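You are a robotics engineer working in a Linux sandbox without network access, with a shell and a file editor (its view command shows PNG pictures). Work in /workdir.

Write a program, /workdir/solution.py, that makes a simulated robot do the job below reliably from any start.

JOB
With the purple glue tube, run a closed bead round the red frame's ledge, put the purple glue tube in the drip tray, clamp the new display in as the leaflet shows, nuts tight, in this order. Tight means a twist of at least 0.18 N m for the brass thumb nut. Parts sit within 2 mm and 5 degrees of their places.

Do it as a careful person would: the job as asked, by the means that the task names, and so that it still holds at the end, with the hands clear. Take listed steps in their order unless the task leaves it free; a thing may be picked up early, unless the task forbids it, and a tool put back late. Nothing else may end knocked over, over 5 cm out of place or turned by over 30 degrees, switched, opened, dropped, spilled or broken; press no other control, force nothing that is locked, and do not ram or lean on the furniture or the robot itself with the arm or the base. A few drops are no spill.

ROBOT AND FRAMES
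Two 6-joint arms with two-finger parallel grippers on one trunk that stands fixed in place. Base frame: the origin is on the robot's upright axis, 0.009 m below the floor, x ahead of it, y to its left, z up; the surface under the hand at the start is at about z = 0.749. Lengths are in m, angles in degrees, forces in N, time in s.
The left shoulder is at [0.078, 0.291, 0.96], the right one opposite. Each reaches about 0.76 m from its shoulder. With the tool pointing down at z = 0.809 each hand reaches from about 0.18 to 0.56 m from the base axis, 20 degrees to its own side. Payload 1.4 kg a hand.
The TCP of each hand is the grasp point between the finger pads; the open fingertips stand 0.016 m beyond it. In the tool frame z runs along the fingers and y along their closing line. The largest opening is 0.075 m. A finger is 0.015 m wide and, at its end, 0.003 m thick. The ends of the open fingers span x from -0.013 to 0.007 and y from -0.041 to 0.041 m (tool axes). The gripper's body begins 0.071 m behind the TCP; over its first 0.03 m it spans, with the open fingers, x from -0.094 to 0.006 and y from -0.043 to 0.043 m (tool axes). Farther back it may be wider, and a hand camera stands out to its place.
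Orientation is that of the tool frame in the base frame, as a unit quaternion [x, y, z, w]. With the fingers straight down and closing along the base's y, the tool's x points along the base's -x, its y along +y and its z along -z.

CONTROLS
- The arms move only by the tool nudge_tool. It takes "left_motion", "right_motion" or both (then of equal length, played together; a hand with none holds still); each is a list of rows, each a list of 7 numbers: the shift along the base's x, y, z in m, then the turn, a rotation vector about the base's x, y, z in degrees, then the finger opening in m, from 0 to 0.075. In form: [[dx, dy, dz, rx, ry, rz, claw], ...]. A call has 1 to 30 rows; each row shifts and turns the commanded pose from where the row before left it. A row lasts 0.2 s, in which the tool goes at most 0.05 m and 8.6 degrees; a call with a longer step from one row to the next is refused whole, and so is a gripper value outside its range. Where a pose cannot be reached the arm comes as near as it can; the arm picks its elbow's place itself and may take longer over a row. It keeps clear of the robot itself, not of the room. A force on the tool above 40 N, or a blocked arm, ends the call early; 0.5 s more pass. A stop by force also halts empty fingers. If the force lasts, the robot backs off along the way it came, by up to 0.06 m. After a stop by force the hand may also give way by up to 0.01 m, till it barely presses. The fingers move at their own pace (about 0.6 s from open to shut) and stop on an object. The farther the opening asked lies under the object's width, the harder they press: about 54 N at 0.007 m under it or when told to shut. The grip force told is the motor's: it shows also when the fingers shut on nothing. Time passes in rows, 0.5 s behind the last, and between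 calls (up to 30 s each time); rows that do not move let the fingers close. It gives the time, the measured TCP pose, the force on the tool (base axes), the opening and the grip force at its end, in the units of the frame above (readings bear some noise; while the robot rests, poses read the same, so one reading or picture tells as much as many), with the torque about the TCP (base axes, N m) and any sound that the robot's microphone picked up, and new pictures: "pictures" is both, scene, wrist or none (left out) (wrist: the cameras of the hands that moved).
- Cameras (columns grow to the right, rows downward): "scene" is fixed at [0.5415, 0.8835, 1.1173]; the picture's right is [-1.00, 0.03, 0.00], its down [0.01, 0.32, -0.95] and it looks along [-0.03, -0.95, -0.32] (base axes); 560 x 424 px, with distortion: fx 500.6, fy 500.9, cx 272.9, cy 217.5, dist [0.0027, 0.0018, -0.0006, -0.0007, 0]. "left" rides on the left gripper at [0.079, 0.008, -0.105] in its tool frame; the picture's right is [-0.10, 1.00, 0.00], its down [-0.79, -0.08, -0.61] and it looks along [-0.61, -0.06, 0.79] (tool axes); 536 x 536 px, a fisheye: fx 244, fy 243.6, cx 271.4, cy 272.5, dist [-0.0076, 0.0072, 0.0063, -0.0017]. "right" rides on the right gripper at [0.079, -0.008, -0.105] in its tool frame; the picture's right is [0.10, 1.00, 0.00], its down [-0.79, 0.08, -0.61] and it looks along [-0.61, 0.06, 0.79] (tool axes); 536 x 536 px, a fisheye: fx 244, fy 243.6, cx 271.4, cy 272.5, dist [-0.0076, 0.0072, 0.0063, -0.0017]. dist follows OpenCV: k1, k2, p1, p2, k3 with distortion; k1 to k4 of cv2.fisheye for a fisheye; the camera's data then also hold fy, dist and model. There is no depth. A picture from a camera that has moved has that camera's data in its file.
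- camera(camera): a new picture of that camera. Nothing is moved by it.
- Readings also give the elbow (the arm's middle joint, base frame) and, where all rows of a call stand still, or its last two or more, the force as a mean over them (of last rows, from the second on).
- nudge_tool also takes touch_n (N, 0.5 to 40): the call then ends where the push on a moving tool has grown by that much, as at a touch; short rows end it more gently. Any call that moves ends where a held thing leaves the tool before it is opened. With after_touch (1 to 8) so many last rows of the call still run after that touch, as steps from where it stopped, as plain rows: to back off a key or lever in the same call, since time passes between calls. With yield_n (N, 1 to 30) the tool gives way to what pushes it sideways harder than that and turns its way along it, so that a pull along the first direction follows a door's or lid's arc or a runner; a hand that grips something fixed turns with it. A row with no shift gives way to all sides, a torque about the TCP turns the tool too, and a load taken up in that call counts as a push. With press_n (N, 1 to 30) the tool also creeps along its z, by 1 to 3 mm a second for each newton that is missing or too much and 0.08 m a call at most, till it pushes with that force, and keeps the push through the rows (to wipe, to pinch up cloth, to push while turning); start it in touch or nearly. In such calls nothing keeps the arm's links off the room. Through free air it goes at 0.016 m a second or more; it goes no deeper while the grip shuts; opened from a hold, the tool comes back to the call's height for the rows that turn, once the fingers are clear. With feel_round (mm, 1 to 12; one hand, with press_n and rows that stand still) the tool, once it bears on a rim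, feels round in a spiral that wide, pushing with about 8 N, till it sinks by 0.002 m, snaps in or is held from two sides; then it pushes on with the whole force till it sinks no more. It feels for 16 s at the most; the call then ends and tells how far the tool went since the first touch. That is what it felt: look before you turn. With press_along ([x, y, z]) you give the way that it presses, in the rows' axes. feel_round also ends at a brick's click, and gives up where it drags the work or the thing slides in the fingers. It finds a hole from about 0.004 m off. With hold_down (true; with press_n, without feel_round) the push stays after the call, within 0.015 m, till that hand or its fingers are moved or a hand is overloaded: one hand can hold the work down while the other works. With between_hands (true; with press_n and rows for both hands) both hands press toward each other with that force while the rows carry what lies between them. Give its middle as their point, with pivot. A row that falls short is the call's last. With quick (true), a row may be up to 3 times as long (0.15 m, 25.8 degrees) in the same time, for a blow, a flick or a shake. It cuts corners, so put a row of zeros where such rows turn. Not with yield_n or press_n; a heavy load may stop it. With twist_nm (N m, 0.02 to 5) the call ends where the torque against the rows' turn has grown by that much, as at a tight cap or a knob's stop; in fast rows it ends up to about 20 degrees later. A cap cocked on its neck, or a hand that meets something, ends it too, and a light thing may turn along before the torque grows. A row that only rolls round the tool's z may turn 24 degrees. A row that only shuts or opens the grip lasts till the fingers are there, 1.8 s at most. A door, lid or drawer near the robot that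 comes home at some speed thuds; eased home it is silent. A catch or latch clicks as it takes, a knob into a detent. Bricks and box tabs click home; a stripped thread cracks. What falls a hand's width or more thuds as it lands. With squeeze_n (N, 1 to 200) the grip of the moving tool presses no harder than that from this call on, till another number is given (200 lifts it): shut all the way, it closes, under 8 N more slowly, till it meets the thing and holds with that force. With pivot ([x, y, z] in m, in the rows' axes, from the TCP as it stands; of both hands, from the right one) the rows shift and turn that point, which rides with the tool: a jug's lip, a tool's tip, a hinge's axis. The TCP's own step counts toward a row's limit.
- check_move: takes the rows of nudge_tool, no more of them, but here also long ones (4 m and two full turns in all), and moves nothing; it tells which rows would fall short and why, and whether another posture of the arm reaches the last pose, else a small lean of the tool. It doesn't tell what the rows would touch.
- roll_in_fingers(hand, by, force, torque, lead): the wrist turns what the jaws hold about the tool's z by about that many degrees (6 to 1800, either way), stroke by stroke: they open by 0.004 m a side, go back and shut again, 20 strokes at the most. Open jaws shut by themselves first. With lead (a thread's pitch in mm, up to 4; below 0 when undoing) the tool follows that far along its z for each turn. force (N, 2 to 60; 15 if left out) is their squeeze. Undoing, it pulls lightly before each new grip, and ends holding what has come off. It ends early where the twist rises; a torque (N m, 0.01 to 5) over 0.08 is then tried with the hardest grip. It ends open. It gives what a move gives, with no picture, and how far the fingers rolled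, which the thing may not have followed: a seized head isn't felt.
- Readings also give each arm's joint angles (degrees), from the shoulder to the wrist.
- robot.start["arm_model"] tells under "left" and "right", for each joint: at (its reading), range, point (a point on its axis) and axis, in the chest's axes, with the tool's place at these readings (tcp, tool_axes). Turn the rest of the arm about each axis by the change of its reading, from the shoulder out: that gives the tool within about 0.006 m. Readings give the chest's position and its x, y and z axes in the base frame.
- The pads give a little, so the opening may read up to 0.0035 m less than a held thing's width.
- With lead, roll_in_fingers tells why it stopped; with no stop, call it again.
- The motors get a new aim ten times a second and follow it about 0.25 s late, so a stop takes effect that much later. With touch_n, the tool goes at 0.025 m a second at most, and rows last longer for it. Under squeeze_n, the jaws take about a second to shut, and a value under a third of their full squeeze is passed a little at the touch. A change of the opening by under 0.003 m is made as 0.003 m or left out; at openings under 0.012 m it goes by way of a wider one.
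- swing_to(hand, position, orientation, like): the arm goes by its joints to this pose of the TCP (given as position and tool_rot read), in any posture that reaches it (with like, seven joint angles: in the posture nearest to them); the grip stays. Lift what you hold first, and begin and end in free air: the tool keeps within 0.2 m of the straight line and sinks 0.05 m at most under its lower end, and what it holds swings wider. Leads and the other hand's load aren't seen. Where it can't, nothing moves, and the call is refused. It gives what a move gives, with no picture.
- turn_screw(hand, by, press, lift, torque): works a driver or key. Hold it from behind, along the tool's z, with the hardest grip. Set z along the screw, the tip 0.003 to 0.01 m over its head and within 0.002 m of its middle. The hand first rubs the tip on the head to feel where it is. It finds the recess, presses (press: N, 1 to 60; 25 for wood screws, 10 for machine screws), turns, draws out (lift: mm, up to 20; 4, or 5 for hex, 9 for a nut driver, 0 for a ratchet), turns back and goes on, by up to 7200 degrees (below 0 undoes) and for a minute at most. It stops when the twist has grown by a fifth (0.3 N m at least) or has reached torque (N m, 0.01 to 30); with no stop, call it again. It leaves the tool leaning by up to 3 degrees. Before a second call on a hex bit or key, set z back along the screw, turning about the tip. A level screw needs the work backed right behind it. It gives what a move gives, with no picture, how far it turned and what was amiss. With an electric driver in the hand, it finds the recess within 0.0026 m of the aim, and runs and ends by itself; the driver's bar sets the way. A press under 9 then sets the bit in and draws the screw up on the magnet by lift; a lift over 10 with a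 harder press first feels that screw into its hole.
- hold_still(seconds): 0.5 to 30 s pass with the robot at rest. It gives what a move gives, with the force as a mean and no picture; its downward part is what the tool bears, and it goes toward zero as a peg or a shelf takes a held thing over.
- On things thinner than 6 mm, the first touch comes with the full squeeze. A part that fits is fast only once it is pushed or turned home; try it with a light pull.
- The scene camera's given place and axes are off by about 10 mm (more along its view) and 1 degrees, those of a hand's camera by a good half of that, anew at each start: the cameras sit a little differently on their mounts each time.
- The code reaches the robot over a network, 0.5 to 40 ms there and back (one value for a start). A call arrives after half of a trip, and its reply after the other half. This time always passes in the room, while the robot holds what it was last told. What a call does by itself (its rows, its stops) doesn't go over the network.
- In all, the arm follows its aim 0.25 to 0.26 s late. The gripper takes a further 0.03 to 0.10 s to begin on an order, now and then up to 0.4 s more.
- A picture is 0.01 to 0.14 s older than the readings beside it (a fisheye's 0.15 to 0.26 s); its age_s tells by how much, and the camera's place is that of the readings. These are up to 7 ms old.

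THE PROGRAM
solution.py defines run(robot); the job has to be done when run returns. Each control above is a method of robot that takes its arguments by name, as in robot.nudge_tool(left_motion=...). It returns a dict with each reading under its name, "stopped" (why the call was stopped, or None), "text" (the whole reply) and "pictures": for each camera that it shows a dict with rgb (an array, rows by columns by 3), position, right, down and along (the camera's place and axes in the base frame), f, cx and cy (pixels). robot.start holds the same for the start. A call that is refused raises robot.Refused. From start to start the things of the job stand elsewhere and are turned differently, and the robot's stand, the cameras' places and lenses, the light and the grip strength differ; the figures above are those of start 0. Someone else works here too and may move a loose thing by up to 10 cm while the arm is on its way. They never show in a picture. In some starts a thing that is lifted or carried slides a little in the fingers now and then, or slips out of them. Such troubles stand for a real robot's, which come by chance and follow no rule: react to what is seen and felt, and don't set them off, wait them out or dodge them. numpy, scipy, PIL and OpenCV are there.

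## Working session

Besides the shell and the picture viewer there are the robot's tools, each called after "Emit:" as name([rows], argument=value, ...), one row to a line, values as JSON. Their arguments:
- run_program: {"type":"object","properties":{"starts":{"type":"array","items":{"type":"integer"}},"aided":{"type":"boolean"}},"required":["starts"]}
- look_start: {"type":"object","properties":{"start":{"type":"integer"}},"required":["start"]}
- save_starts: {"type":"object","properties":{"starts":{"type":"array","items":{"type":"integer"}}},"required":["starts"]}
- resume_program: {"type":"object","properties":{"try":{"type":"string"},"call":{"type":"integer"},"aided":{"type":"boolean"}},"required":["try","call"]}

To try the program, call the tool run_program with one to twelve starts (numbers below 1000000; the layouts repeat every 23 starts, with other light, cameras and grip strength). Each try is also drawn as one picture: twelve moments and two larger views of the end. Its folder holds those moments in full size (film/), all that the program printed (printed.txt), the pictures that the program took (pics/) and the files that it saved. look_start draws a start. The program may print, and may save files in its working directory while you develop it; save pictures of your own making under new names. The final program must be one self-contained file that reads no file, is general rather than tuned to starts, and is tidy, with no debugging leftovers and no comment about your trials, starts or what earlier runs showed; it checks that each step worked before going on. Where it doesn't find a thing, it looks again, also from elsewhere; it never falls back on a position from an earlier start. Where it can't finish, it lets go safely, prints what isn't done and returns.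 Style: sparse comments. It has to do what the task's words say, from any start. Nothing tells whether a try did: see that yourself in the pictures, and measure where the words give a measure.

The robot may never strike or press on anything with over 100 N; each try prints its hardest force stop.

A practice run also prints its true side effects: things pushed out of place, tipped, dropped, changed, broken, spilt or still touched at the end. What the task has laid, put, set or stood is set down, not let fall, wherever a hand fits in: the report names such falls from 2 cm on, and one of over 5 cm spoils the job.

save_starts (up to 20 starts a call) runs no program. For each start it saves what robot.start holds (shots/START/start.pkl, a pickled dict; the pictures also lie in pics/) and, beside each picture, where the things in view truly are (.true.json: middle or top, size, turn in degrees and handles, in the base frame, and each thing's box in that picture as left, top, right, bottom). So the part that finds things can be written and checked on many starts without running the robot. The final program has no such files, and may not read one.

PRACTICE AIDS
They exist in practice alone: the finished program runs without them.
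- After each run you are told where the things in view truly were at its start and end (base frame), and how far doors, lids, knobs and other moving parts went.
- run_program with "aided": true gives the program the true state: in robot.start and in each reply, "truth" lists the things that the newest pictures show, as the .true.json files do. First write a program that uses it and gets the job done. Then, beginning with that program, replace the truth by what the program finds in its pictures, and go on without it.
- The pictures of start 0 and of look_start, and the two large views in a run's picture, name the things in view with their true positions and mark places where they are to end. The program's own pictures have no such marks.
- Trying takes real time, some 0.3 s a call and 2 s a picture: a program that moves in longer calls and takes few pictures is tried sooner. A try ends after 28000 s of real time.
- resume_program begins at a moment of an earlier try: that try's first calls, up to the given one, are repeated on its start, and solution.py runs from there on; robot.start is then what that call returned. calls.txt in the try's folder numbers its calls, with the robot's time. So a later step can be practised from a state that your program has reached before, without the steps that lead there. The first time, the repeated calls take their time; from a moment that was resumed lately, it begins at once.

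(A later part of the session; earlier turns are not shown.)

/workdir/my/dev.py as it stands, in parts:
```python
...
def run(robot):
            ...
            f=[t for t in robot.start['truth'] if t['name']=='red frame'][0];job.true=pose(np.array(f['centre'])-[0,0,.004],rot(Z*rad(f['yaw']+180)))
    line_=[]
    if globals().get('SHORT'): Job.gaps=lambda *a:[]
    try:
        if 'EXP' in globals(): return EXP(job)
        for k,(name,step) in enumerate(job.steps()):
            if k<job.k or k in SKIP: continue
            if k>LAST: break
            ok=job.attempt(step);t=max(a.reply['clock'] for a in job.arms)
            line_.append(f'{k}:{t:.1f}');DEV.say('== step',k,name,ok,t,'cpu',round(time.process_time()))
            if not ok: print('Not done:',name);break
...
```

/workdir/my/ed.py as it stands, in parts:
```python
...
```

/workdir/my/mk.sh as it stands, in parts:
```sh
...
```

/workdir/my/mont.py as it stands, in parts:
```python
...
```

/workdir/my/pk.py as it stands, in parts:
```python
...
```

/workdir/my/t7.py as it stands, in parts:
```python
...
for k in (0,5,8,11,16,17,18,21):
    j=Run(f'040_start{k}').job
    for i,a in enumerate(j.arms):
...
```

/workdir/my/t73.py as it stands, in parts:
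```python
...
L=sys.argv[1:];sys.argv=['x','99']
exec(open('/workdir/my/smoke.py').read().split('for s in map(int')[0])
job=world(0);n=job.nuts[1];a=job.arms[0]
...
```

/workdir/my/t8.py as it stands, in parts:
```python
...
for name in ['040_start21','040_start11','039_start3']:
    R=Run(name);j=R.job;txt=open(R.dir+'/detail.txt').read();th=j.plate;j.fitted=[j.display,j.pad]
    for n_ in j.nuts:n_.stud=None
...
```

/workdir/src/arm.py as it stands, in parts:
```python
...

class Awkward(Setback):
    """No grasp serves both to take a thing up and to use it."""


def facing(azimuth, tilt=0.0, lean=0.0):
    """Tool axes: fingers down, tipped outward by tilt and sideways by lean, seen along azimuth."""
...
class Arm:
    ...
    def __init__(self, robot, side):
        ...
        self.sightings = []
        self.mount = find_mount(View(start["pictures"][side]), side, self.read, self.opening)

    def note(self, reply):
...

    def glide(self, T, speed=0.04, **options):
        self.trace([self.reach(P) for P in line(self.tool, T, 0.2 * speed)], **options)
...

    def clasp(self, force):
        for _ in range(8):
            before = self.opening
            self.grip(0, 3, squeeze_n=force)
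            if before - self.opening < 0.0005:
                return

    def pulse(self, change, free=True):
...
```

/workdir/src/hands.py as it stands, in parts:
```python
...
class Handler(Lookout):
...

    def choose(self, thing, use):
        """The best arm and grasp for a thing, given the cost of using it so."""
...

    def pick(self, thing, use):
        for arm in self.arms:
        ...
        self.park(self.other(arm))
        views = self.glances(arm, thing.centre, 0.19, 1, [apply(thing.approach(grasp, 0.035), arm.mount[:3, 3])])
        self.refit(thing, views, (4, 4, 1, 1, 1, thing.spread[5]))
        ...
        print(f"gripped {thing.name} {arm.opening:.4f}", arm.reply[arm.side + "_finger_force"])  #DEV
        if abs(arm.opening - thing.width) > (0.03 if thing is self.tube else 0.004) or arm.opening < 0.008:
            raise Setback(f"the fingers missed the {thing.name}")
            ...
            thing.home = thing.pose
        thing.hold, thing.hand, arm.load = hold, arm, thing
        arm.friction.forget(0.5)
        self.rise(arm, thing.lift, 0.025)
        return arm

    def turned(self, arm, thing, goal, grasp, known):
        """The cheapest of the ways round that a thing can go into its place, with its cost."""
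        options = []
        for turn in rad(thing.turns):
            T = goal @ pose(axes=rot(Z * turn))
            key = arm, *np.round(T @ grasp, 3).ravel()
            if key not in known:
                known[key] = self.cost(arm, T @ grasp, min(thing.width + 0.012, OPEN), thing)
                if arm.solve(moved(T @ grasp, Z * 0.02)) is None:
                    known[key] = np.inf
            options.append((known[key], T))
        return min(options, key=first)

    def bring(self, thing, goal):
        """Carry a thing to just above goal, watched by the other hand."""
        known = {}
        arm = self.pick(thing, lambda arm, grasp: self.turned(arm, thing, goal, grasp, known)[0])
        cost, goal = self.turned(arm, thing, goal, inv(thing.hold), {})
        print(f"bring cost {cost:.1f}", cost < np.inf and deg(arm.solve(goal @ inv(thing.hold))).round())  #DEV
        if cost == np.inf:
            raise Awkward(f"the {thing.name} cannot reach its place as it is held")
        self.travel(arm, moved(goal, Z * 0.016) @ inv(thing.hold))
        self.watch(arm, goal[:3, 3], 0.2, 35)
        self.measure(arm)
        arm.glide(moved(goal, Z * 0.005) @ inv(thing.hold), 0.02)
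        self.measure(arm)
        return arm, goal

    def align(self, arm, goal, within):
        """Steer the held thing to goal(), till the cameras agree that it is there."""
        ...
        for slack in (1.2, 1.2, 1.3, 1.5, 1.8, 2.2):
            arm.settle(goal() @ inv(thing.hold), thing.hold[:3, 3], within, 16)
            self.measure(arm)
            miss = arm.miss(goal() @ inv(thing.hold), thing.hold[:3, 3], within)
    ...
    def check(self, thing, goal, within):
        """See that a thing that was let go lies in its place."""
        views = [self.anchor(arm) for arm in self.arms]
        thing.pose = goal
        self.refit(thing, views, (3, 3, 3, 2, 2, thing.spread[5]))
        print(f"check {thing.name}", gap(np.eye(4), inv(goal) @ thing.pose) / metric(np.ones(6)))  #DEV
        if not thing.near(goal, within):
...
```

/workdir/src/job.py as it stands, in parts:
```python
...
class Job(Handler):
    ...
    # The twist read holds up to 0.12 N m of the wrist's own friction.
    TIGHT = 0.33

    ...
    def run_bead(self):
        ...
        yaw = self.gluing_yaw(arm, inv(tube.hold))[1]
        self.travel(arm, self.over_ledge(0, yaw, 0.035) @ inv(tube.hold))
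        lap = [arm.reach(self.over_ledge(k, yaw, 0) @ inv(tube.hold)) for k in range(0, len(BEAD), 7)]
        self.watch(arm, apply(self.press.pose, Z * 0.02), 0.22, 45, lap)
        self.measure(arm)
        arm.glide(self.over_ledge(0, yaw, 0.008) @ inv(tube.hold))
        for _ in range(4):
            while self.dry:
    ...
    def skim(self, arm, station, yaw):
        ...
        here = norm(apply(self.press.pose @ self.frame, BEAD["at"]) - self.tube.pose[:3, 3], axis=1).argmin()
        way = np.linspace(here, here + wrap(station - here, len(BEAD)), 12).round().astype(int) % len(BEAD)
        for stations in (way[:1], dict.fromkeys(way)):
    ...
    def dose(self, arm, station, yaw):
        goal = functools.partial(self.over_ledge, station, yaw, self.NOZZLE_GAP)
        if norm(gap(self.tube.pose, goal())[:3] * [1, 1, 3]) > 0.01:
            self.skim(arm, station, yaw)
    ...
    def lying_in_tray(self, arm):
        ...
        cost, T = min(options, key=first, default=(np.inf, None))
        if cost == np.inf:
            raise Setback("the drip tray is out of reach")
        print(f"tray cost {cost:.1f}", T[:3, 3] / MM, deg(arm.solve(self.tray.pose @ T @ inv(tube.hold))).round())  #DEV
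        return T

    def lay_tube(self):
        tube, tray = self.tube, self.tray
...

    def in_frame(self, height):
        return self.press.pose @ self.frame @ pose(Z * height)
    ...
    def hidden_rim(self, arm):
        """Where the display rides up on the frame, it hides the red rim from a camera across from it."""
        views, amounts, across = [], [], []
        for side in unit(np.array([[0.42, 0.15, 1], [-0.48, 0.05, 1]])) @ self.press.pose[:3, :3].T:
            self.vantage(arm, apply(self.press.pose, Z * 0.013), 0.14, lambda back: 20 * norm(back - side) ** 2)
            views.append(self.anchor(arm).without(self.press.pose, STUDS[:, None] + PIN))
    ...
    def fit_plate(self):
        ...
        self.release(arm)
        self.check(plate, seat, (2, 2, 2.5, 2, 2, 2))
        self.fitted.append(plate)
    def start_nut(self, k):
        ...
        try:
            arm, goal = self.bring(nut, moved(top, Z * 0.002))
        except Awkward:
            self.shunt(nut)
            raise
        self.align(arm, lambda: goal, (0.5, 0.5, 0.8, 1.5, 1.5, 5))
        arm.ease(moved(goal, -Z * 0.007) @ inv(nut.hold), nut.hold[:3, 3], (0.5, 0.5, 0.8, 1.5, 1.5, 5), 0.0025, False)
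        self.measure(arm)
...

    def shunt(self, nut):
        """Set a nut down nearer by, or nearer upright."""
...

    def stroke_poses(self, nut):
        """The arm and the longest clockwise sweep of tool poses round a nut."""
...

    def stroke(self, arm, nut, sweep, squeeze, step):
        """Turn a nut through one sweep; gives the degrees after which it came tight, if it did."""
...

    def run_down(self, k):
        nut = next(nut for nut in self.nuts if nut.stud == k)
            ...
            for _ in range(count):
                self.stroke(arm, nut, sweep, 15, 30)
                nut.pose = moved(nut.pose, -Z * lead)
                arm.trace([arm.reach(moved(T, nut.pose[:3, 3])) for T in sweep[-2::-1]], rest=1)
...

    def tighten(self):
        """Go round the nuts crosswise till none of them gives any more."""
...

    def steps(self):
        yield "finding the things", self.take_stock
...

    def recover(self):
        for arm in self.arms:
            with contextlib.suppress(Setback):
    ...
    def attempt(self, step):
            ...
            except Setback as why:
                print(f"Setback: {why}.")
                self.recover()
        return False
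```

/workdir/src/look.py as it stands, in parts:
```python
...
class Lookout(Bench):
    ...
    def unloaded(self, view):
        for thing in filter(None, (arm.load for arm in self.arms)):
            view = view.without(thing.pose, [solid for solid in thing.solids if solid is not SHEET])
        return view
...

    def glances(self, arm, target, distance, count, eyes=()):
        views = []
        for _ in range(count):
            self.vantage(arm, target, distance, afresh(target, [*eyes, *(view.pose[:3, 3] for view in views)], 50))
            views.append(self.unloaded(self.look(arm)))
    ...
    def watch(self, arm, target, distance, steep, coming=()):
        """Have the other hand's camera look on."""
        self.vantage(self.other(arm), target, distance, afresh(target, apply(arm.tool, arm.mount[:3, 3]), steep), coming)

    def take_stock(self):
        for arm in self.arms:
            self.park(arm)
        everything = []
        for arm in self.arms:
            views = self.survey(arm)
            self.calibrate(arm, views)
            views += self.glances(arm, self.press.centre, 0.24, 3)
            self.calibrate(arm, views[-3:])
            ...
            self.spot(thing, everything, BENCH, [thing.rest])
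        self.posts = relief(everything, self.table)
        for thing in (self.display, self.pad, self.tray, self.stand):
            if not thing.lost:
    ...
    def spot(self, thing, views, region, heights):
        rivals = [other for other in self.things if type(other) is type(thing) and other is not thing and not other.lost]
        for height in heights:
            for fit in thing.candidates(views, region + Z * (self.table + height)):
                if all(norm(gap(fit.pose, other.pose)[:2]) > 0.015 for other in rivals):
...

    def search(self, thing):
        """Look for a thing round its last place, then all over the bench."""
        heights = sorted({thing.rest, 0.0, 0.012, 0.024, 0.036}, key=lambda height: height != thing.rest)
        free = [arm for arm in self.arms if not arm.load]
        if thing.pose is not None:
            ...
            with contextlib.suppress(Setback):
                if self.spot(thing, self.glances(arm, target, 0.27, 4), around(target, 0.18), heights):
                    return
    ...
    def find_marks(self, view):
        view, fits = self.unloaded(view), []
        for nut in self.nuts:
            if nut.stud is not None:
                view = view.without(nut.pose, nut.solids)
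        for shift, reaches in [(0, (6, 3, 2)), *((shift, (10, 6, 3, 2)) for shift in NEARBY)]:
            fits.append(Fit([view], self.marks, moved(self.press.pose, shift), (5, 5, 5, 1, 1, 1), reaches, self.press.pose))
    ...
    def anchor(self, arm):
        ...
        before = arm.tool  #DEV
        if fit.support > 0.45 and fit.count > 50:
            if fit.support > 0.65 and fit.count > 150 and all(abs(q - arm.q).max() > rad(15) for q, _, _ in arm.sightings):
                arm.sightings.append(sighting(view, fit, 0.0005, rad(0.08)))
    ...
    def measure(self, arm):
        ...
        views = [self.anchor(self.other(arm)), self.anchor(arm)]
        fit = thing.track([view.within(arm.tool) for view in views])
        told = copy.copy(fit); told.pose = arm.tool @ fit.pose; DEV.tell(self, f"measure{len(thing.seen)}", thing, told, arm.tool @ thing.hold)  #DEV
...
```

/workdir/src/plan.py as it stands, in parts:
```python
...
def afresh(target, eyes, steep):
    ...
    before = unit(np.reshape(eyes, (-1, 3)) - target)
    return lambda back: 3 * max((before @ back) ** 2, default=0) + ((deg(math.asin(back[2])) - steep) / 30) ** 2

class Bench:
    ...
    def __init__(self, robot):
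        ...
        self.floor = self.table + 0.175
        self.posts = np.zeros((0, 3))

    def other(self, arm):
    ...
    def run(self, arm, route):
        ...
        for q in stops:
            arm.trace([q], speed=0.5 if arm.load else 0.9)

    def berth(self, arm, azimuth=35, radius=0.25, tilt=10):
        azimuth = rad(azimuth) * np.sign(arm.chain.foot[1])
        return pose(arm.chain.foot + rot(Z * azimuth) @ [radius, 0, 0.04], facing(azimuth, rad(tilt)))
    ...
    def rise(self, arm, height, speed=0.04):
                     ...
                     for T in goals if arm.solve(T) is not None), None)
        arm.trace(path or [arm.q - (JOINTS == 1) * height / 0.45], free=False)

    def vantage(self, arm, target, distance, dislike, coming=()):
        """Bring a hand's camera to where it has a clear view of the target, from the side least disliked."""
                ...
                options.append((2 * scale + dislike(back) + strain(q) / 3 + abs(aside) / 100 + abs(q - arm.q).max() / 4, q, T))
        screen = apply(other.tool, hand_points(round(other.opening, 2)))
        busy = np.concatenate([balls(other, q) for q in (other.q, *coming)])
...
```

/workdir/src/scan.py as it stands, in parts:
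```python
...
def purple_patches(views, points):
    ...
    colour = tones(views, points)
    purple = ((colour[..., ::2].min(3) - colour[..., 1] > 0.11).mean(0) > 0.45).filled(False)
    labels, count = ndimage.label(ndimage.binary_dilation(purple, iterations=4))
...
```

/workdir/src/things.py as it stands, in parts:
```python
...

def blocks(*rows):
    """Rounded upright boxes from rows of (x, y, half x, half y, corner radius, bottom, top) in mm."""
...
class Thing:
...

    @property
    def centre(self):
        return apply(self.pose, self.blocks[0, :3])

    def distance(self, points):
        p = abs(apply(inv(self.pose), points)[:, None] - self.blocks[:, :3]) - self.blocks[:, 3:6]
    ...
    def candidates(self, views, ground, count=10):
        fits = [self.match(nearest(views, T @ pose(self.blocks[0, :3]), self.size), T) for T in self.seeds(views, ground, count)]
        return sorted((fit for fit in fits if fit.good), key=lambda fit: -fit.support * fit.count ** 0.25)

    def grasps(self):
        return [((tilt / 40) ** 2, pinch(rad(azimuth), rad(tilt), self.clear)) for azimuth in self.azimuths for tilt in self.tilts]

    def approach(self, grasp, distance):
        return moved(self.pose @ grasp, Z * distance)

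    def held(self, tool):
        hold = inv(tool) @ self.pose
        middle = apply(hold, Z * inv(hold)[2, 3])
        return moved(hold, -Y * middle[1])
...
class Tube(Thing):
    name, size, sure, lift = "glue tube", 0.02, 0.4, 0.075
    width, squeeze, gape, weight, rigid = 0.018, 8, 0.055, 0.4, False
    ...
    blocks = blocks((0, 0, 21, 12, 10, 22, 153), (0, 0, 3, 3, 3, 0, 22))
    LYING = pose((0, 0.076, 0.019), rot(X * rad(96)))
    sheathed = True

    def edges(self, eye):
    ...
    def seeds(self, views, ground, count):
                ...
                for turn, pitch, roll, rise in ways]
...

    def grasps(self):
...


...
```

```bash
cd /workdir/my && cat > t2.py <<'E'
from com import *
import re
for k in (11,21):
    R=Run(f'040_start{k}');j=R.job;txt=open(R.dir+'/detail.txt').read();txt=txt[txt.index('== step 13'):]
    S=re.findall(r'\[(\d+)\]\s+stroke (\d) (.*)',txt);N=max(R.looks)
    def state(n,s):
        for m in range(n,min(n+3,N)+1):
            for p,t in R.true('nut',m):
                if norm((apply(inv(j.press.pose),p)-STUDS[s])[:2])<.01: return t
    if k==11: print(state(N,0))
    for n,s,w in S[:40]:
        a,b=state(int(n),int(s)),state(int(n)+1,int(s))
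        if a and b: print(s,w,'->',round((a['yaw']-b['yaw']+20)%360-20),end=' | ')
    print()
E
python t2.py
```

```text
{'name': 'brass thumb nut', 'centre': [0.482, 0.213, 0.788], 'size': [0.026, 0.026, 0.014], 'yaw': -158.0, 'tilt': 0, 'foot_top_z': [0.781, 0.795]}
0 9 5 9 12 20 29 42 F51 -> 145 | 1 11 15 19 21 24 23 21 32 35 F51 -> 191 | 2 17 25 55 F51 -> 54 | 3 7 7 2 7 3 8 7 16 30 43 F51 -> 217 | 0 37 F51 -> 0 | 1 17 41 F51 -> 41 | 2 45 F51 -> 6 | 3 39 F51 -> 19 | 0 35 F51 -> 1 | 1 34 F51 -> 3 | 2 53 F51 -> 1 | 
0 10 12 41 F44 -> 53 | 1 17 25 35 F42 -> 45 | 2 18 27 42 F44 -> 57 | 3 3 -0 6 3 1 6 5 4 8 12 F44 -> 211 | 0 38 F43 -> 3 | 1 29 38 F46 -> 37 | 2 40 F47 -> 12 | 3 9 11 21 43 F44 -> 71 | 0 29 14 36 F44 -> 6 | 1 37 F44 -> 5 | 2 37 F43 -> 3 | 3 17 21 39 F44 -> 6 | 0 13 23 46 F44 -> 5 | 1 36 F43 -> 3 | 2 34 F42 -> 2 | 3 10 33 F48 -> 5 | 0 14 38 F48 -> 4 | 1 35 F42 -> 2 | 2 28 18 36 F44 -> 7 | 3 27 40 F45 -> 8 | 0 19 39 F47 -> 4 | 1 29 19 39 F45 -> 7 | 0 32 42 F44 -> 4 | 1 33 14 24 43 F46 -> 24 | 2 19 42 F47 -> 4 | 3 44 F45 -> 3 | 0 39 F46 -> 2 | 1 32 17 38 F45 -> 3 | 2 32 44 F45 -> 5 | 3 37 F44 -> 2 | 0 45 F44 -> 1 | 1 11 21 43 F46 -> 3 | 2 38 F46 -> 2 | 3 42 F43 -> 2 | 0 42 F44 -> 2 | 1 8 32 48 F45 -> 4 | 2 38 F44 -> 1 | 3 37 F42 -> 2 | 0 39 F43 -> 2 | 1 23 44 F48 -> 3 | 
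```

```bash
cd /workdir/my && cat > p3.py <<'E'
from ed import *
# ---- arm
sub('arm','''        self.mount = find_mount(View(start["pictures"][side]), side, self.read, self.opening)
''','''        self.lens = View(start["pictures"][side])
        self.mount = self.lens.pose = find_mount(self.lens, side, self.read, self.opening)
''','''    def glide(self, T''','''    def catch_up(self, q):
        """Lift the tool the rest of the way where friction has left it short of a posture."""
        for _ in range(3):
            if self.place(q)[2, 3] - self.tool[2, 3] > 0.006:
                self.follow([np.clip(self.aimed() + q - self.q, Chain.LOW - 0.04, Chain.HIGH + 0.04)])

    def glide(self, T''','''    def clasp(self, force):
        for _ in range(8):
            before = self.opening
            self.grip(0, 3, squeeze_n=force)
            if before - self.opening < 0.0005:
                return
''','''    def clasp(self, force, width=0.0):
        for _ in range(8):
            before = self.opening
            self.grip(0, 4, squeeze_n=force)
            if before - self.opening < 0.0005 or self.opening < width:
                return
''')
# ---- plan
sub('plan','''+ ((deg(math.asin(back[2])) - steep) / 30) ** 2''','''+ ((deg(math.asin(back[2])) - steep) / 20) ** 2 + 20 * max(0, 0.42 - back[2])''',
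'''            arm.trace([q], speed=0.5 if arm.load else 0.9)
''','''            arm.trace([q], speed=0.5 if arm.load else 0.9)
            if arm.tool[2, 3] < self.table + (0.3 if arm.load else 0.15):
                arm.catch_up(q)
''','''        arm.trace(path or [arm.q - (JOINTS == 1) * height / 0.45], free=False)
''','''        path = path or [arm.q - (JOINTS == 1) * height / 0.45]
        arm.trace(path, free=False)
        arm.catch_up(path[-1])
''')
put('plan','    def vantage(','        screen = apply(','''    def vantage(self, arm, target, shown, distance, dislike, coming=()):
        """Bring a hand's camera to where it has a clear view of the target, from the side least disliked."""
        other, bulk, options = self.other(arm), self.bulk(arm), []
        lens = arm.lens.without(np.eye(4), gripper_solids(arm.opening if arm.load else arm.claw))
        for turn, tilt in itertools.product(range(-100, 101, 20), range(-32, 81, 16)):
            axes = facing(arm.bearing(target) + rad(turn), rad(tilt))
            for low, aside in [*itertools.product((-10, 2, 14), (0, 24, -24)), (26, 0), (38, 0)]:
                back = -axes @ rot(X * rad(aside)) @ rot(-Y * rad(low)) @ Z
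                rating = dislike(back) + abs(aside) / 100
                for scale in (1, 1.2, 1.45, 1.8, 2.3):
                    T = pose(target + back * distance * scale - axes @ arm.mount[:3, 3], axes)
                    q = arm.solve(T)
                    if q is not None:
                        seen = lens.sees(lens.pixel(apply(inv(T), [target, *shown])))
                        effort = strain(q) / 3 + abs(q - arm.q).max() / 4
                        options.append((rating + effort + 2 * scale - 8 * seen.mean() - 8 * seen[0], q, T))
''')
E
python p3.py; python - <<'E'
from com import *
R=Run('040_start8');a=R.job.arms[0];v=R.view(59);l=v.within(v.tool)
for low in (-12,2,14,26,38): print(low,l.pixel([a.mount[:3,3]+rot(Y*rad(low))@Z]),l.pixel([a.mount[:3,3]+rot(-Y*rad(low))@Z]))
E
sed -n 31,49p ../src/kin.py
```

```text
-12 [[275.48 163.1 ]] [[264.27  61.37]]
2 [[269.19 103.98]] [[271.05 120.89]]
14 [[263.24  52.76]] [[276.33 171.55]]
26 [[256.59  -0.18]] [[281.18 222.27]]
38 [[248.94 -56.61]] [[285.61 273.11]]

def pose(position=(0, 0, 0), axes=None):
    T = np.eye(4)
    T[:3, 3] = position
    if axes is not None:
        T[:3, :3] = axes
    return T


def inv(T):
    return pose(-T[:3, :3].T @ T[:3, 3], T[:3, :3].T)


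def apply(T, points):
    return np.asarray(points, float) @ T[:3, :3].T + T[:3, 3]


def unit(v):
    v = np.asarray(v, float)
```

```bash
cd /workdir/my && cat > p4.py <<'E'
from ed import *
sub('plan','itertools.product((-10, 2, 14), (0, 24, -24))','itertools.product((-2, 13), (0, 24, -24))',
'''        self.posts = np.zeros((0, 3))
''','''        self.ground, self.posts = None, np.zeros((0, 3))
''')
sub('look','''            view = view.without(thing.pose, [solid for solid in thing.solids if solid is not SHEET])''','''            view = view.without(thing.pose, thing.solids)''',
'''    def glances(self, arm, target, distance, count, eyes=()):
        views = []
        for _ in range(count):
            self.vantage(arm, target, distance, afresh(''','''    def glances(self, arm, target, radius, count, eyes=()):
        views, shown = [], target + circle(radius, count=8)
        for _ in range(count):
            self.vantage(arm, target, shown, 0.15 + radius, afresh(''',
'''        self.vantage(self.other(arm), target, distance, afresh(target, apply(arm.tool, arm.mount[:3, 3]), steep), coming)''',
'''        eye, shown = apply(arm.tool, arm.mount[:3, 3]), apply(self.press.pose, BASE_EDGES["at"][::15])
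        self.vantage(self.other(arm), target, shown, distance, afresh(target, eye, steep), coming)''',
'self.glances(arm, self.press.centre, 0.24, 3)','self.glances(arm, self.press.centre, 0.1, 3)',
'''        self.posts = relief(everything, self.table)
''','''        self.ground = Ground(everything, self.table)
        self.posts = self.ground.posts
''','self.glances(arm, target, 0.27, 4)','self.glances(arm, target, 0.12, 4)',
'''        view, fits = self.unloaded(view), []
        for nut in self.nuts:
            if nut.stud is not None:
                view = view.without(nut.pose, nut.solids)
''','''        fits = []
        for thing in self.things:
            if thing.hand and not thing.lost and thing not in self.fitted:
                view = view.without(thing.pose, thing.solids)
''','''        if fit.support > 0.45 and fit.count > 50:
''','''        view.anchored = fit.support > 0.45 and fit.count * fit.support > 28
        if view.anchored:
''','''        fit = thing.track(''','''        if not any(view.anchored for view in views):
            raise Setback("the press cannot be made out")
        fit = thing.track(''')
put('look','        for height in heights:\n            for fit in','    def search','''        fits = [fit for height in heights for fit in thing.candidates(views, region + Z * (self.table + height))
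                if all(norm(gap(fit.pose, other.pose, Z * 0.007)[:3]) > 0.014 for other in rivals)]
        if fits:
            thing.pose, thing.lost = thing.upright(max(fits, key=merit).pose), False
            DEV.tell(self, "spot", thing, max(fits, key=merit))  #DEV
        return bool(fits)

''')
sub('look','''        heights = sorted({thing.rest, 0.0, 0.012, 0.024, 0.036}, key=lambda height: height != thing.rest)
''','''        heights = (0, 0.012, 0.024, 0.036) if thing.hand else (0, 0.012)
''')
sub('things','''key=lambda fit: -fit.support * fit.count ** 0.25)''','''key=merit, reverse=True)''','''def blocks(*rows):''','''def merit(fit):
    return fit.support * fit.count ** 0.25


def blocks(*rows):''','''        ways = itertools.product((0, 180), (96, 84), (0, 30, -30), (0, 0.005, -0.005))
        ways = [pose(Z * (rise - 0.004), rot(Z * rad(turn)) @ rot(X * rad(pitch)) @ rot(Z * rad(roll))) @ pose(-Z * 0.083)
                for turn, pitch, roll, rise in ways]
''','''        ways = itertools.product((0, 180), (96, 84), (0, 30, -30), (0.075, 0.083, 0.091))
        ways = [pose(-Z * 0.004, rot(Z * rad(turn)) @ rot(X * rad(pitch)) @ rot(Z * rad(roll))) @ pose(-Z * middle)
                for turn, pitch, roll, middle in ways]
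''','0.025, 30, 0.042, 0.5, 0.003, 0.03','0.026, 30, 0.042, 0.5, 0.003, 0.03','"glue tube", 0.02, 0.4, 0.075','"glue tube", 0.02, 0.4, 0.09')
sub('scan','.mean(0) > 0.45)','.mean(0) > 0.55)')
put('things','        turns = (-30, -15, 0, 15, 30) if','    def approach(self, grasp, distance):\n        T = self.pose','''        turns, backs = (range(-30, 31, 15), [0]) if self.sheathed else (range(-90, 90, 15), [0.011])
        return [(((tilt - 55) / 20) ** 2 + abs(turn) / 20, pose(Z * 0.095, facing(rad(side + turn), rad(tilt))) @ pose(-Z * back))
                for side in (0, 180) for turn in turns for tilt in (45, 55, 65, 75, 90) for back in backs]

''')
# ---- hands
sub('hands','self.glances(arm, thing.centre, 0.19, 1,','self.glances(arm, thing.centre, max(0.04, thing.size), 1,',
'''        if abs(arm.opening - thing.width) > (0.03 if thing is self.tube else 0.004) or arm.opening < 0.008:''','''        if not thing.fills(arm.opening):''',
'''        thing.hold, thing.hand, arm.load = hold, arm, thing
''','''        thing.hold, thing.hand, thing.seen, arm.load = hold, arm, [], thing
''','''        arm.glide(moved(goal, Z * 0.005) @ inv(thing.hold), 0.02)
        self.measure(arm)
        return arm, goal
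''','''        self.close_in(arm, goal, 0.016)
        arm.glide(moved(goal, Z * 0.005) @ inv(thing.hold), 0.02)
        self.measure(arm)
        return arm, goal

    def close_in(self, arm, goal, height):
        """Lift a held thing that has strayed back to above its goal."""
        for _ in range(3):
            if norm(gap(arm.load.pose, goal)[:2]) > 0.009:
                self.rise(arm, 0.015)
                self.travel(arm, moved(goal, Z * height) @ inv(arm.load.hold))
                self.measure(arm)
''','''            arm.settle(goal() @ inv(thing.hold), thing.hold[:3, 3], within, 16)
''','''            self.close_in(arm, goal(), 0.012)
            arm.settle(goal() @ inv(thing.hold), thing.hold[:3, 3], within, 16)
''')
sub('things','''    def held(self, tool):
        hold = inv(tool) @ self.pose
''','''    def fills(self, opening):
        return -0.0045 < opening - self.width < 0.0012

    def held(self, tool):
        hold = inv(tool) @ self.pose
''','''    def held(self, tool):
        hold = super()''','''    def fills(self, opening):
        return 0.011 < opening < 0.045

    def held(self, tool):
        hold = super()''')
sub('hands','''        views = [self.anchor(arm) for arm in self.arms]
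        thing.pose = goal
''','''        thing.pose = goal
        views = [self.anchor(arm) for arm in self.arms]
''')
put('hands','    def choose(self','    def pick(','''    def holds(self, thing):
        """The ways in which a thing is or can be held, cheapest first."""
        if thing.hand and thing.hand.load is thing:
            return [(0, thing.hand, inv(thing.hold))]
        options = [(effort + 0.6 * self.cost(arm, thing.pose @ grasp, thing.gape), arm, grasp)
                   for arm, (effort, grasp) in itertools.product(self.arms, thing.grasps())]
        return [(cost, arm, grasp) for cost, arm, grasp in sorted(options, key=first)
                if cost < np.inf and arm.solve(thing.approach(grasp, 0.035)) is not None]

    def choose(self, holds, use):
        """The best of the holds with its whole cost, given the cost of using the thing so."""
        best = np.inf, None, None
        for cost, arm, grasp in holds:
            if cost < best[0]:
                best = min(best, (cost + use(arm, grasp), arm, grasp), key=first)
        return best

''')
sub('hands','''        for arm in self.arms:
            if arm.load is thing:
                return arm
        if thing.lost:
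            self.search(thing)
        arm, grasp = self.choose(thing, use)
''','''        """Get a thing in hand in a way that serves its use, setting it down in between where it takes that."""
        if thing.lost:
            self.search(thing)
        cost, arm, grasp = self.choose(self.holds(thing), use)
        if not arm:
            self.shunt(thing, use)
            cost, arm, grasp = self.choose(self.holds(thing), use)
        if not arm:
            raise Setback(f"no hand can get at the {thing.name}")
        print(f"choose {thing.name} {arm.side} cost {cost:.1f} q", arm.load is None and deg(arm.solve(thing.pose @ grasp)).round())  #DEV
        self.take(thing, arm, grasp)
        return arm

    def take(self, thing, arm, grasp):
        if arm.load is thing:
            return
''','''        self.rise(arm, thing.lift, 0.025)
        return arm
''','''        self.rise(arm, thing.lift, 0.025)

    def resting_places(self, thing):
        """Poses on free ground where a thing may be put for a while, the handiest first."""
        if thing is self.tube:
            yield from (pose(self.stand.pose[:3, 3] + Z * 0.013, rot(Z * turn)) for turn in rad(np.arange(0, 360, 10)))
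            return
        free = self.ground.free((thing.pose if thing.home is None else thing.home)[:3, 3] if thing is self.plate else None)
        spots = Ground.GRID[::4, ::4][free[::4, ::4] > 0.03] + Z * (self.table + 0.002)
        rim = studded(thing.solids, 0.012)
        for spot in sorted(spots, key=lambda spot: norm(spot - self.press.centre + X * 0.12)):
            for place in (moved(way, spot) for way in thing.stances()):
                points = apply(place, rim)
                if free[self.ground.cells(points)].min() > 0.01 and self.room(points, thing) > 0.015:
                    yield place

    def shunt(self, thing, use):
        """Set a thing down where it can be taken up in a better way."""
        was, holds, plans, known = thing.pose, self.holds(thing)[:40], [], {}
        for place in itertools.islice(self.resting_places(thing), 60):
            cost, arm, grasp = self.choose(holds, lambda arm, grasp: self.turned(arm, thing, place, grasp, known)[0])
            if arm and len(plans) < 6:
                thing.pose = place
                cost += self.choose(self.holds(thing, False), use)[0]
                thing.pose = was
                plans += [(cost, arm, grasp, place)] * (cost < np.inf)
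        if plans:
            _, arm, grasp, place = min(plans, key=first)
            print("shunt", len(plans), arm.side, place[:3, 2:].T.ravel() * 100)  #DEV
            self.take(thing, arm, grasp)
            self.set_down(arm, self.turned(arm, thing, place, inv(thing.hold), {})[1])
''','''        if cost == np.inf:
            raise Awkward(f"the {thing.name} cannot reach its place as it is held")
''','''        if cost == np.inf:
            raise Setback(f"the {thing.name} cannot reach its place as it is held")
''','def holds(self, thing):','def holds(self, thing, now=True):','if thing.hand and thing.hand.load is thing:','if now and thing.in_hand:')
sub('things','''    def distance(self, points):''','''    @property
    def in_hand(self):
        return self.hand is not None and self.hand.load is self

    def distance(self, points):''','''    def approach(self, grasp, distance):
        return moved(''','''    def stances(self):
        return [pose(axes=rot(Z * turn)) for turn in rad(np.arange(0, self.period, 30))]

    def approach(self, grasp, distance):
        return moved(''','''range(0, 56, 5), (0, 180)
''','''range(0, 56, 5), (0, 180)

    def stances(self):
        return [moved(T, Z * 0.009) for T in super().stances()]
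''','''    def grasps(self):
        usual =''','''    def stances(self):
        return [np.eye(4), *map(self.on_rim, range(45, 360, 90) if self.pose[2, 2] < -0.5 else ())]

    def grasps(self):
        usual =''','''    sheathed = True
''','''    sheathed, turns = True, (0,)
''','''    LYING = pose((0, 0.076, 0.019), rot(X * rad(96)))
''','')
sub('arm','''class Awkward(Setback):
    """No grasp serves both to take a thing up and to use it."""


''','')
put('job','    def shunt(self, nut)','    def stroke_poses','')
sub('job','''        try:
            arm, goal = self.bring(nut, moved(top, Z * 0.002))
        except Awkward:
            self.shunt(nut)
            raise
''','''        arm, goal = self.bring(nut, moved(top, Z * 0.002))
''','''        self.travel(arm, self.over_ledge(0, yaw, 0.035) @ inv(tube.hold))
''','''        self.travel(arm, self.over_ledge(0, yaw, 0.055) @ inv(tube.hold))
''','''        arm.glide(self.over_ledge(0, yaw, 0.008) @ inv(tube.hold))
''','''        for height in (0.04, 0.008):
            arm.glide(self.over_ledge(0, yaw, height) @ inv(tube.hold))
''','''        if norm(gap(self.tube.pose, goal())[:3] * [1, 1, 3]) > 0.01:''','''        if norm(gap(self.tube.pose, goal())[:3] * [1, 1, 3]) > 0.009:''',
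'''        way = np.linspace(here''','''        self.close_in(arm, self.over_ledge(here, yaw, 0), 0.014)
        way = np.linspace(here''',
'''apply(self.press.pose, Z * 0.013), 0.14, lambda''','''apply(self.press.pose, Z * 0.013), shown, 0.14, lambda''',
'''        views, amounts, across = [], [], []
''','''        views, amounts, across, shown = [], [], [], apply(self.press.pose, rounded(0.045, 0.09, 0.007))
''','''        self.check(plate, seat, (2, 2, 2.5, 2, 2, 2))''','''        self.check(plate, seat, (3, 3, 4, 3, 3, 2))''')
put('job','    def lay_tube(self)','    def in_frame','''    def tube_in_tray(self):
        tube, tray = self.tube, self.tray
        views = self.glances(tube.hand, tray.centre, 0.08, 2)
        for some in (views, views[:1], views[1:]):
            for T in purple_patches(some, around(tray.centre, 0.13) + Z * (tray.pose[2, 3] + 0.021)):
                DEV.say("patch", (inv(tray.pose) @ T)[[0, 1, 1], [3, 3, 1]] * [1000, 1000, 57])  #DEV
                if (abs((inv(tray.pose) @ T)[[0, 1, 1], [3, 3, 1]]) < [0.038, 0.024, 0.35]).all():
                    tube.pose = T @ pose((0, 0.076, -0.006), rot(X * np.pi / 2))
                    return True
        tube.lost = True
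        return False

    def lay_tube(self):
        tube, tray = self.tube, self.tray
        if tray.lost:
            self.search(tray)
        if not tube.in_hand and self.tube_in_tray():
            return
        arm = self.pick(tube, lambda arm, grasp: 40 * norm(tray.centre - arm.chain.foot))
        self.park(self.other(arm))
        lying = self.lying_in_tray(arm)
        self.travel(arm, moved(tray.pose @ lying, Z * 0.04) @ inv(tube.hold))
        self.refit(tray, [self.unloaded(self.look(arm))], (5, 5, 1.5, 0.3, 0.3, 3))
        arm.glide(moved(tray.pose @ lying, Z * 0.005) @ inv(tube.hold), 0.03)
        arm.settle(tray.pose @ lying @ inv(tube.hold), within=(3, 3, 1.5, 2, 2, 2), tries=5)
        self.release(arm, 0.04, 0.045)
        if not self.tube_in_tray():
            raise Setback("the glue tube is not lying in the drip tray")

''')
put('job','    def stroke(self','    def run_down','''    def seize(self, arm, nut, sweep, squeeze):
        """Grip a nut at the start of a sweep; gives the postures that turn it."""
        path = [arm.reach(moved(T, nut.pose[:3, 3])) for T in sweep]
        arm.settle(arm.place(path[0]), within=(2, 2, 1.5, 3, 3, 5), tries=4)
        arm.clasp(squeeze, nut.width + 0.001)
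        if not nut.fills(arm.opening):
            raise Setback("the fingers missed the thumb nut")
        return path[1:]

''')
sub('job','''                self.stroke(arm, nut, sweep, 15, 30)
''','''                arm.trace(self.seize(arm, nut, sweep, 15), free=False, rest=2)
                print(f"  stroke {nut.stud} {arm.twist(nut.centre) * 100:.0f}")  #DEV
                arm.grip(nut.gape, 2)
''')
put('job','    def tighten(self)','    def steps','''    def wrench(self, nut):
        """Turn a nut till it is tight, for one sweep at most; tells whether it hardly gave."""
        arm, sweep = self.straddle(nut)
        twists = [0]
        for q in self.seize(arm, nut, sweep, 50):
            arm.trace([q], free=False, rest=2)
            twists.append(arm.twist(nut.centre))
            if twists[-1] > np.clip(0.0075 * arm.reply[arm.side + "_finger_force"], *self.TIGHT):
                break
        print(f"  stroke {nut.stud}", " ".join(f"{t * 100:.0f}" for t in twists[1:]), "F%.0f" % arm.reply[arm.side + "_finger_force"])  #DEV
        arm.grip(nut.gape, 2)
        self.rise(arm, 0.03)
        return len(twists) <= min(5, len(sweep) - 1)

    def tighten(self):
        """Go round the nuts crosswise till none of them gives any more."""
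        firm = 0
        for nut in sorted(self.nuts, key=lambda nut: nut.stud) * 12:
            try:
                firm = firm + 1 if self.wrench(nut) else 0
            except Setback as why:
                self.recover(why)
                firm = min(firm, 1)
            if firm > len(self.nuts):
                return
        raise Setback("the thumb nuts do not come tight")

''')
sub('job','TIGHT = 0.33','TIGHT = 0.3, 0.34','''    def recover(self):
''','''    def recover(self, why):
        print(f"Setback: {why}.")
''','''                print(f"Setback: {why}.")
                self.recover()
''','''                self.recover(why)
''')
E
python p4.py; cat smoke.py stub.py
```

```text
# whole job on a stand-in robot with stubbed vision: catches crashes and planning gaps
exec(open('/workdir/my/com.py').read())
import os,json,glob;os.makedirs(f'/tmp/smoke{sys.argv[1]}',exist_ok=True);os.chdir(f'/tmp/smoke{sys.argv[1]}')
VERBOSE=0;exec(open('/workdir/my/dev.py').read());DEV.tries=1
RealFit=Fit;seenfit=set()
class Fit:
    def __init__(s,views,edges,guess,spread,reaches=(6,3,2),prior=None):
        key=(sys._getframe(1).f_lineno,sys._getframe(2).f_lineno,sys._getframe(3).f_lineno)
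        if key not in seenfit: seenfit.add(key);RealFit(views,edges,guess,spread,reaches[:1],prior)
        s.pose=guess if prior is None else prior;s.count=300;s.support=.95;s.cover=np.eye(6)*1e-8;s.matches=[]
Thing.coloured=lambda *a:True
class Sim:
    class Refused(Exception): pass
    def __init__(s,st):
        s.start=st;s.ch={k:Chain(k,st) for k in('left','right')};s.q={k:c.joints(st) for k,c in s.ch.items()};s.c=dict(s.q);s.aim={k:toolpose(st,k) for k in s.q};s.op={k:.075 for k in s.q};s.t=0;s.sq=200
    def reply(s):
        r={'clock':s.t,'stopped':None,'text':'clock: 0'}
        for k,q in s.q.items():
            T=s.ch[k].forward(q);r.update({k+'_position':T[:3,3].tolist(),k+'_tool_rot':Rotation.from_matrix(T[:3,:3]).as_quat().tolist(),k+'_joint angles':np.insert(deg(q*s.ch[k].sign)+[0,0,90,0,90,0],2,0).tolist(),k+'_opening':s.op[k],k+'_finger_force':s.sq*.87,k+'_moment':[0,0,.6*(s.sq>=40 and s.op[k]<.03 and s.turned)],k+'_contact_force':[0,0,0]})
        return r
    turned=False
    def nudge_tool(s,**kw):
        s.sq=kw.get('squeeze_n',s.sq)
        for k in s.q:
            rows=kw.get(k+'_motion')
            if not rows: continue
            assert len(rows)<=30;json.dumps(kw)
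            for r in rows+[[0]*6+rows[-1][6:]]*3:
                assert norm(r[:3])<=.05 and norm(r[3:6])<=8.6 and 0<=r[6]<=.075,r
                A=s.aim[k];s.aim[k]=pose(A[:3,3]+r[:3],rot(rad(r[3:6]))@A[:3,:3]);c=s.ch[k].inverse(s.aim[k]);s.c[k]=s.c[k]+.7*(c-s.c[k])
                m=s.c[k]-Friction.USUAL[0];s.q[k]=np.clip(s.q[k],m-Friction.USUAL[1]+(JOINTS==0)*Arm.PLAY,m+Friction.USUAL[1]-(JOINTS==0)*Arm.PLAY)
            s.t+=.2*len(rows)+.5;a=s.job.arms[k=='right'];th=min((t for t in s.job.things if hasattr(t,'width')),key=lambda t:t.distance(a.tool[None,:3,3])+.005*(t in s.job.fitted[:3]))
            s.op[k]=max(rows[-1][6],(a.load or th).width*(rows[-1][6]<.01));s.turned=abs(sum(r[5] for r in rows))>5 or s.turned and rows[-1][6]<.01
        return s.reply()
    def hold_still(s,seconds): s.t+=seconds;return s.reply()
    def camera(s,camera): return {'pictures':s.start['pictures']}
def world(s):
    st=pickle.load(open(f'/workdir/shots/{s}/start.pkl','rb'));rb=Sim(st);T=[]
    for f in sorted(glob.glob(f'/workdir/shots/{s}/pics/*.true.json')):
        d=json.load(open(f));T+=d if isinstance(d,list) else d['things']
    job=rb.job=Job(rb);tr={t['name']:t for t in T}
    def put(th,t,h,dy): th.pose=pose(np.array(t.get('centre',t.get('top')))-Z*h,rot(Z*rad(t['yaw']+dy)));th.lost=False
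    put(job.press,tr['red frame'],.004,180);put(job.tube,tr['purple glue tube'],.0765,0);put(job.stand,tr['purple glue tube'],.0885,0);put(job.tray,tr['drip'],.004,0)
    put(job.display,tr['new display'],.0015,180);put(job.pad,tr['rubber press pad'],.004,90);put(job.plate,tr['clear press plate'],.0172,90)
    N={tuple(t['centre']):t for t in T if 'nut' in t['name']}
    for n,t in zip(job.nuts,N.values()): put(n,t,.007,0)
    job.table=job.press.pose[2,3]+TABLE_Z
    for a in job.arms: job.park(a)
    job.floor=job.table+.006
    def spot(thing,*a,**k): thing.lost=False;return True
    job.spot=spot
    for a in job.arms: a.calibrate=lambda m:None
    if 'stub' in globals(): stub(job)
    return job
if os.path.exists('/workdir/my/stub.py'): exec(open('/workdir/my/stub.py').read())
for s in map(int,sys.argv[1:]):
    t0=time.time();job=world(s);out=[];DEV.say('#### layout',s)
    for k,(name,step) in enumerate(job.steps()):
        if k==0: continue
        try:
            for n in range(4):
                try: step();break
                except Awkward:
                    out.append('awk')
                    if n==3: raise
            out.append(f'{job.arms[0].robot.t:.0f}')
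        except Setback as e: out.append(f'FAIL {k} {e}');break
    _print(s,' '.join(out),'cpu',round(time.time()-t0),flush=True)
def stub(job):
    job.dry=job.dry[:6]
    def spot(thing,*a,**k):
        thing.lost=False
        if thing is job.tube: thing.pose=job.tray.pose@pose(Z*.004,rot(Z*rad(90)))@Tube.LYING
        return True
    job.spot=spot
    g=job.gaps
    def gaps(*a): g(*a);return []
    job.gaps=gaps
    if os.environ.get('TUMBLE'):
        rng=np.random.default_rng(int(job.press.pose[0,3]*1e4))
        for n in job.nuts[1:]:
            if n.pose is not None: n.home=n.pose;n.pose=pose([*n.pose[:2,3],job.table])@(Nut.on_rim(rng.uniform(0,360)) if rng.random()<.65 else pose(Z*.014,rot(Y*np.pi)))
    gg=job.gauge
    def gauge(a,nut):
        P=nut.pose;gg(a,nut);nut.pose=P;return apply(inv(job.plate.pose),P[:3,3])[2]-.008
    job.gauge=gauge
    h=job.hidden_rim;n=[0]
    def hid(a):
        h(a);n[0]+=1;return RIM[:8*(n[0]==1)]
    job.hidden_rim=hid
```

```bash
cd /workdir/my && python - <<'E'
from ed import *
put('my/smoke.py','for s in map(int,sys.argv[1:]):','','''def recorded(name):
    R=Run(name,'s0');job=R.job;k=int(name.split('start')[1]);st=pickle.load(open(f'/workdir/shots/{k if k<32 else k%23}/start.pkl','rb'));rb=Sim(st);rb.job=job
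    if getattr(job,'ground',None) is None: job.ground=Ground([R.view(n,True) for n in range(1,19)],job.table)
    for a in job.arms:
        a.robot=rb;a.lens=View(st['pictures'][a.side]);a.lens.pose=a.mount;rb.q[a.side]=rb.c[a.side]=a.q;rb.aim[a.side]=a.aim;a.calibrate=lambda m:None
    for t in job.things: t.hand=None;t.seen=[]
    job.true=None;stub(job);return job
for s in sys.argv[1:]:
    t0=time.time();job=world(int(s)) if s.isdigit() else recorded(s);out=[];DEV.say('#### layout',s)
    for k,(name,step) in enumerate(job.steps()):
        if k==0: continue
        if k>int(os.environ.get('LAST',99)): break
        try:
            step()
            out.append(f'{job.arms[0].robot.t:.0f}')
        except Setback as e: out.append(f'FAIL {k} {e}');break
    _print(s,' '.join(out),'cpu',round(time.time()-t0),flush=True)
''')
sub('my/smoke.py',"s.turned=abs(sum(r[5] for r in rows))>5","s.turned=abs(sum(r[5] for r in rows))>4","    job.floor=job.table+.006\n","    job.floor=job.table+.006;g=job.ground=Ground.__new__(Ground);g.bare=Ground.GRID[...,0]>job.press.pose[0,3]-.17;g.dull=g.bare&False\n","(a.load or th).width*","((a.load or th).width-.001)*")
sub('my/stub.py',"""        if thing is job.tube: thing.pose=job.tray.pose@pose(Z*.004,rot(Z*rad(90)))@Tube.LYING
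""","","    g=job.gaps\n","    tt=job.tube_in_tray\n    def intray(): tt();job.tube.lost=False;return True\n    job.tube_in_tray=intray\n    g=job.gaps\n")
E
(python smoke.py 040_start8 040_start0 2>&1 | tail -8) & python smoke.py 21 040_start5 2>&1 | tail -8; wait; grep -hE "shunt|rim|choose press" /tmp/smoke040_start8/detail.txt /tmp/smoke21/detail.txt | tr -s ' ' | cut -c1-200
```

```text
  File "/workdir/my/smoke.py", line 69, in <module>
    step()
    ~~~~^^
  File "<string>", line 200, in fit_plate
  File "<string>", line 112, in bring
  File "<string>", line 31, in pick
  File "<string>", line 89, in shunt
TypeError: can't multiply sequence by non-int of type 'numpy.bool'
21 134 169 257 310 377 440 596 664 816 873 1026 1093 1244 1313 cpu 24
040_start5 137 167 262 322 387 457 606 669 825 879 1043 1116 1270 1333 cpu 20
[47] rim 125 [ 0. 0. 0. 450.1 729. ] [ 6 7 8 9 10 11 12 13 14 15 16 17 33 34 35 36 37 38 39 40 41 42 43 44 45 46 47 48 49 50 51 52 53 54 55 56 57 58 59 60 61 62
[50] rim 125 [ 0. 0. 0. 460.5 747.8] [ 5 6 7 8 9 10 11 12 13 14 15 16 17 33 34 35 36 37 38 39 40 41 42 43 44 45 46 47 48 49 50 51 52 53 54 55 56 57 58 59 60 61
[49] rim 112 [0. 0. 0. 0. 0.] [] [ 53.1 50.8 162.6 -73.9 -4.1 163.2]
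[52] rim 112 [0. 0. 0. 0. 0.] [] [ 53.4 50.6 163.4 -73.6 -4.2 163.8]
[63] choose press plate right cost 0.5 q [ 16. 57. -25. 44. -6. 23.]
[198] rim 125 [ 0. 0. 0. 0. 255.8] [ 0 1 2 3 4 5 6 7 8 9 10 11 12 13 14 15 16 17 18 19 20 21 41 42 43 44 45 46 47 48 49 50 51 52 53 54 55 56 57 58 59 60
[201] rim 125 [ 0. 0. 0. 0. 232.5] [ 0 1 2 3 4 5 6 7 8 9 10 11 12 13 14 15 16 17 18 19 20 21 41 42 43 44 45 46 47 48 49 50 51 52 53 54 55 56 57 58 59 60
[212] choose press plate right cost 1.8 q [ 18. 67. -37. 19. 1. 2.]
```

```bash
cd /workdir/my && python - <<'E'
from ed import *
sub('hands','''                plans += [(cost, arm, grasp, place)] * (cost < np.inf)
''','''                if cost < np.inf:
                    plans.append((cost, arm, grasp, place))
''')
sub('my/dev.py',"    line_=[]\n","""    line_=[]
    if START in globals().get('DROP',{}):
        dose=Job.dose;job.dry=list(range(DROP[START]-1,DROP[START]+8));done=[]
        def drop(self,arm,station,yaw):
            if station==DROP[START] and not done:
                done.append(1);arm.load=None;arm.grip(.04,4);self.tube.lost=True;raise Setback('test drop')
            dose(self,arm,station,yaw)
        Job.dose=drop;globals()['LAST']=2
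""")
E
(python smoke.py 040_start8 2>&1 | tail -8) & python smoke.py 040_start0 2>&1 | tail -8; wait; grep -hE "shunt|choose press" /tmp/smoke040_start{8,0}/detail.txt | tr -s ' ' | cut -c1-200; ./mk.sh "SHORT=1;DEV.tries=4;DROP={22:3,4:25}"
```

```text
040_start8 133 161 253 310 417 484 650 715 875 944 1115 1183 1339 1403 cpu 19
040_start0 131 161 256 313 384 455 600 662 810 868 1026 1097 1250 1311 cpu 20
[61] shunt 6 right [ 0. 0. 100. 60.8 -5.2 73.8]
[64] choose press plate right cost 2.1 q [ 30. 65. -27. 10. -25. 22.]
[61] choose press plate left cost 1.0 q [-42. 62. -32. 24. -3. -3.]
```

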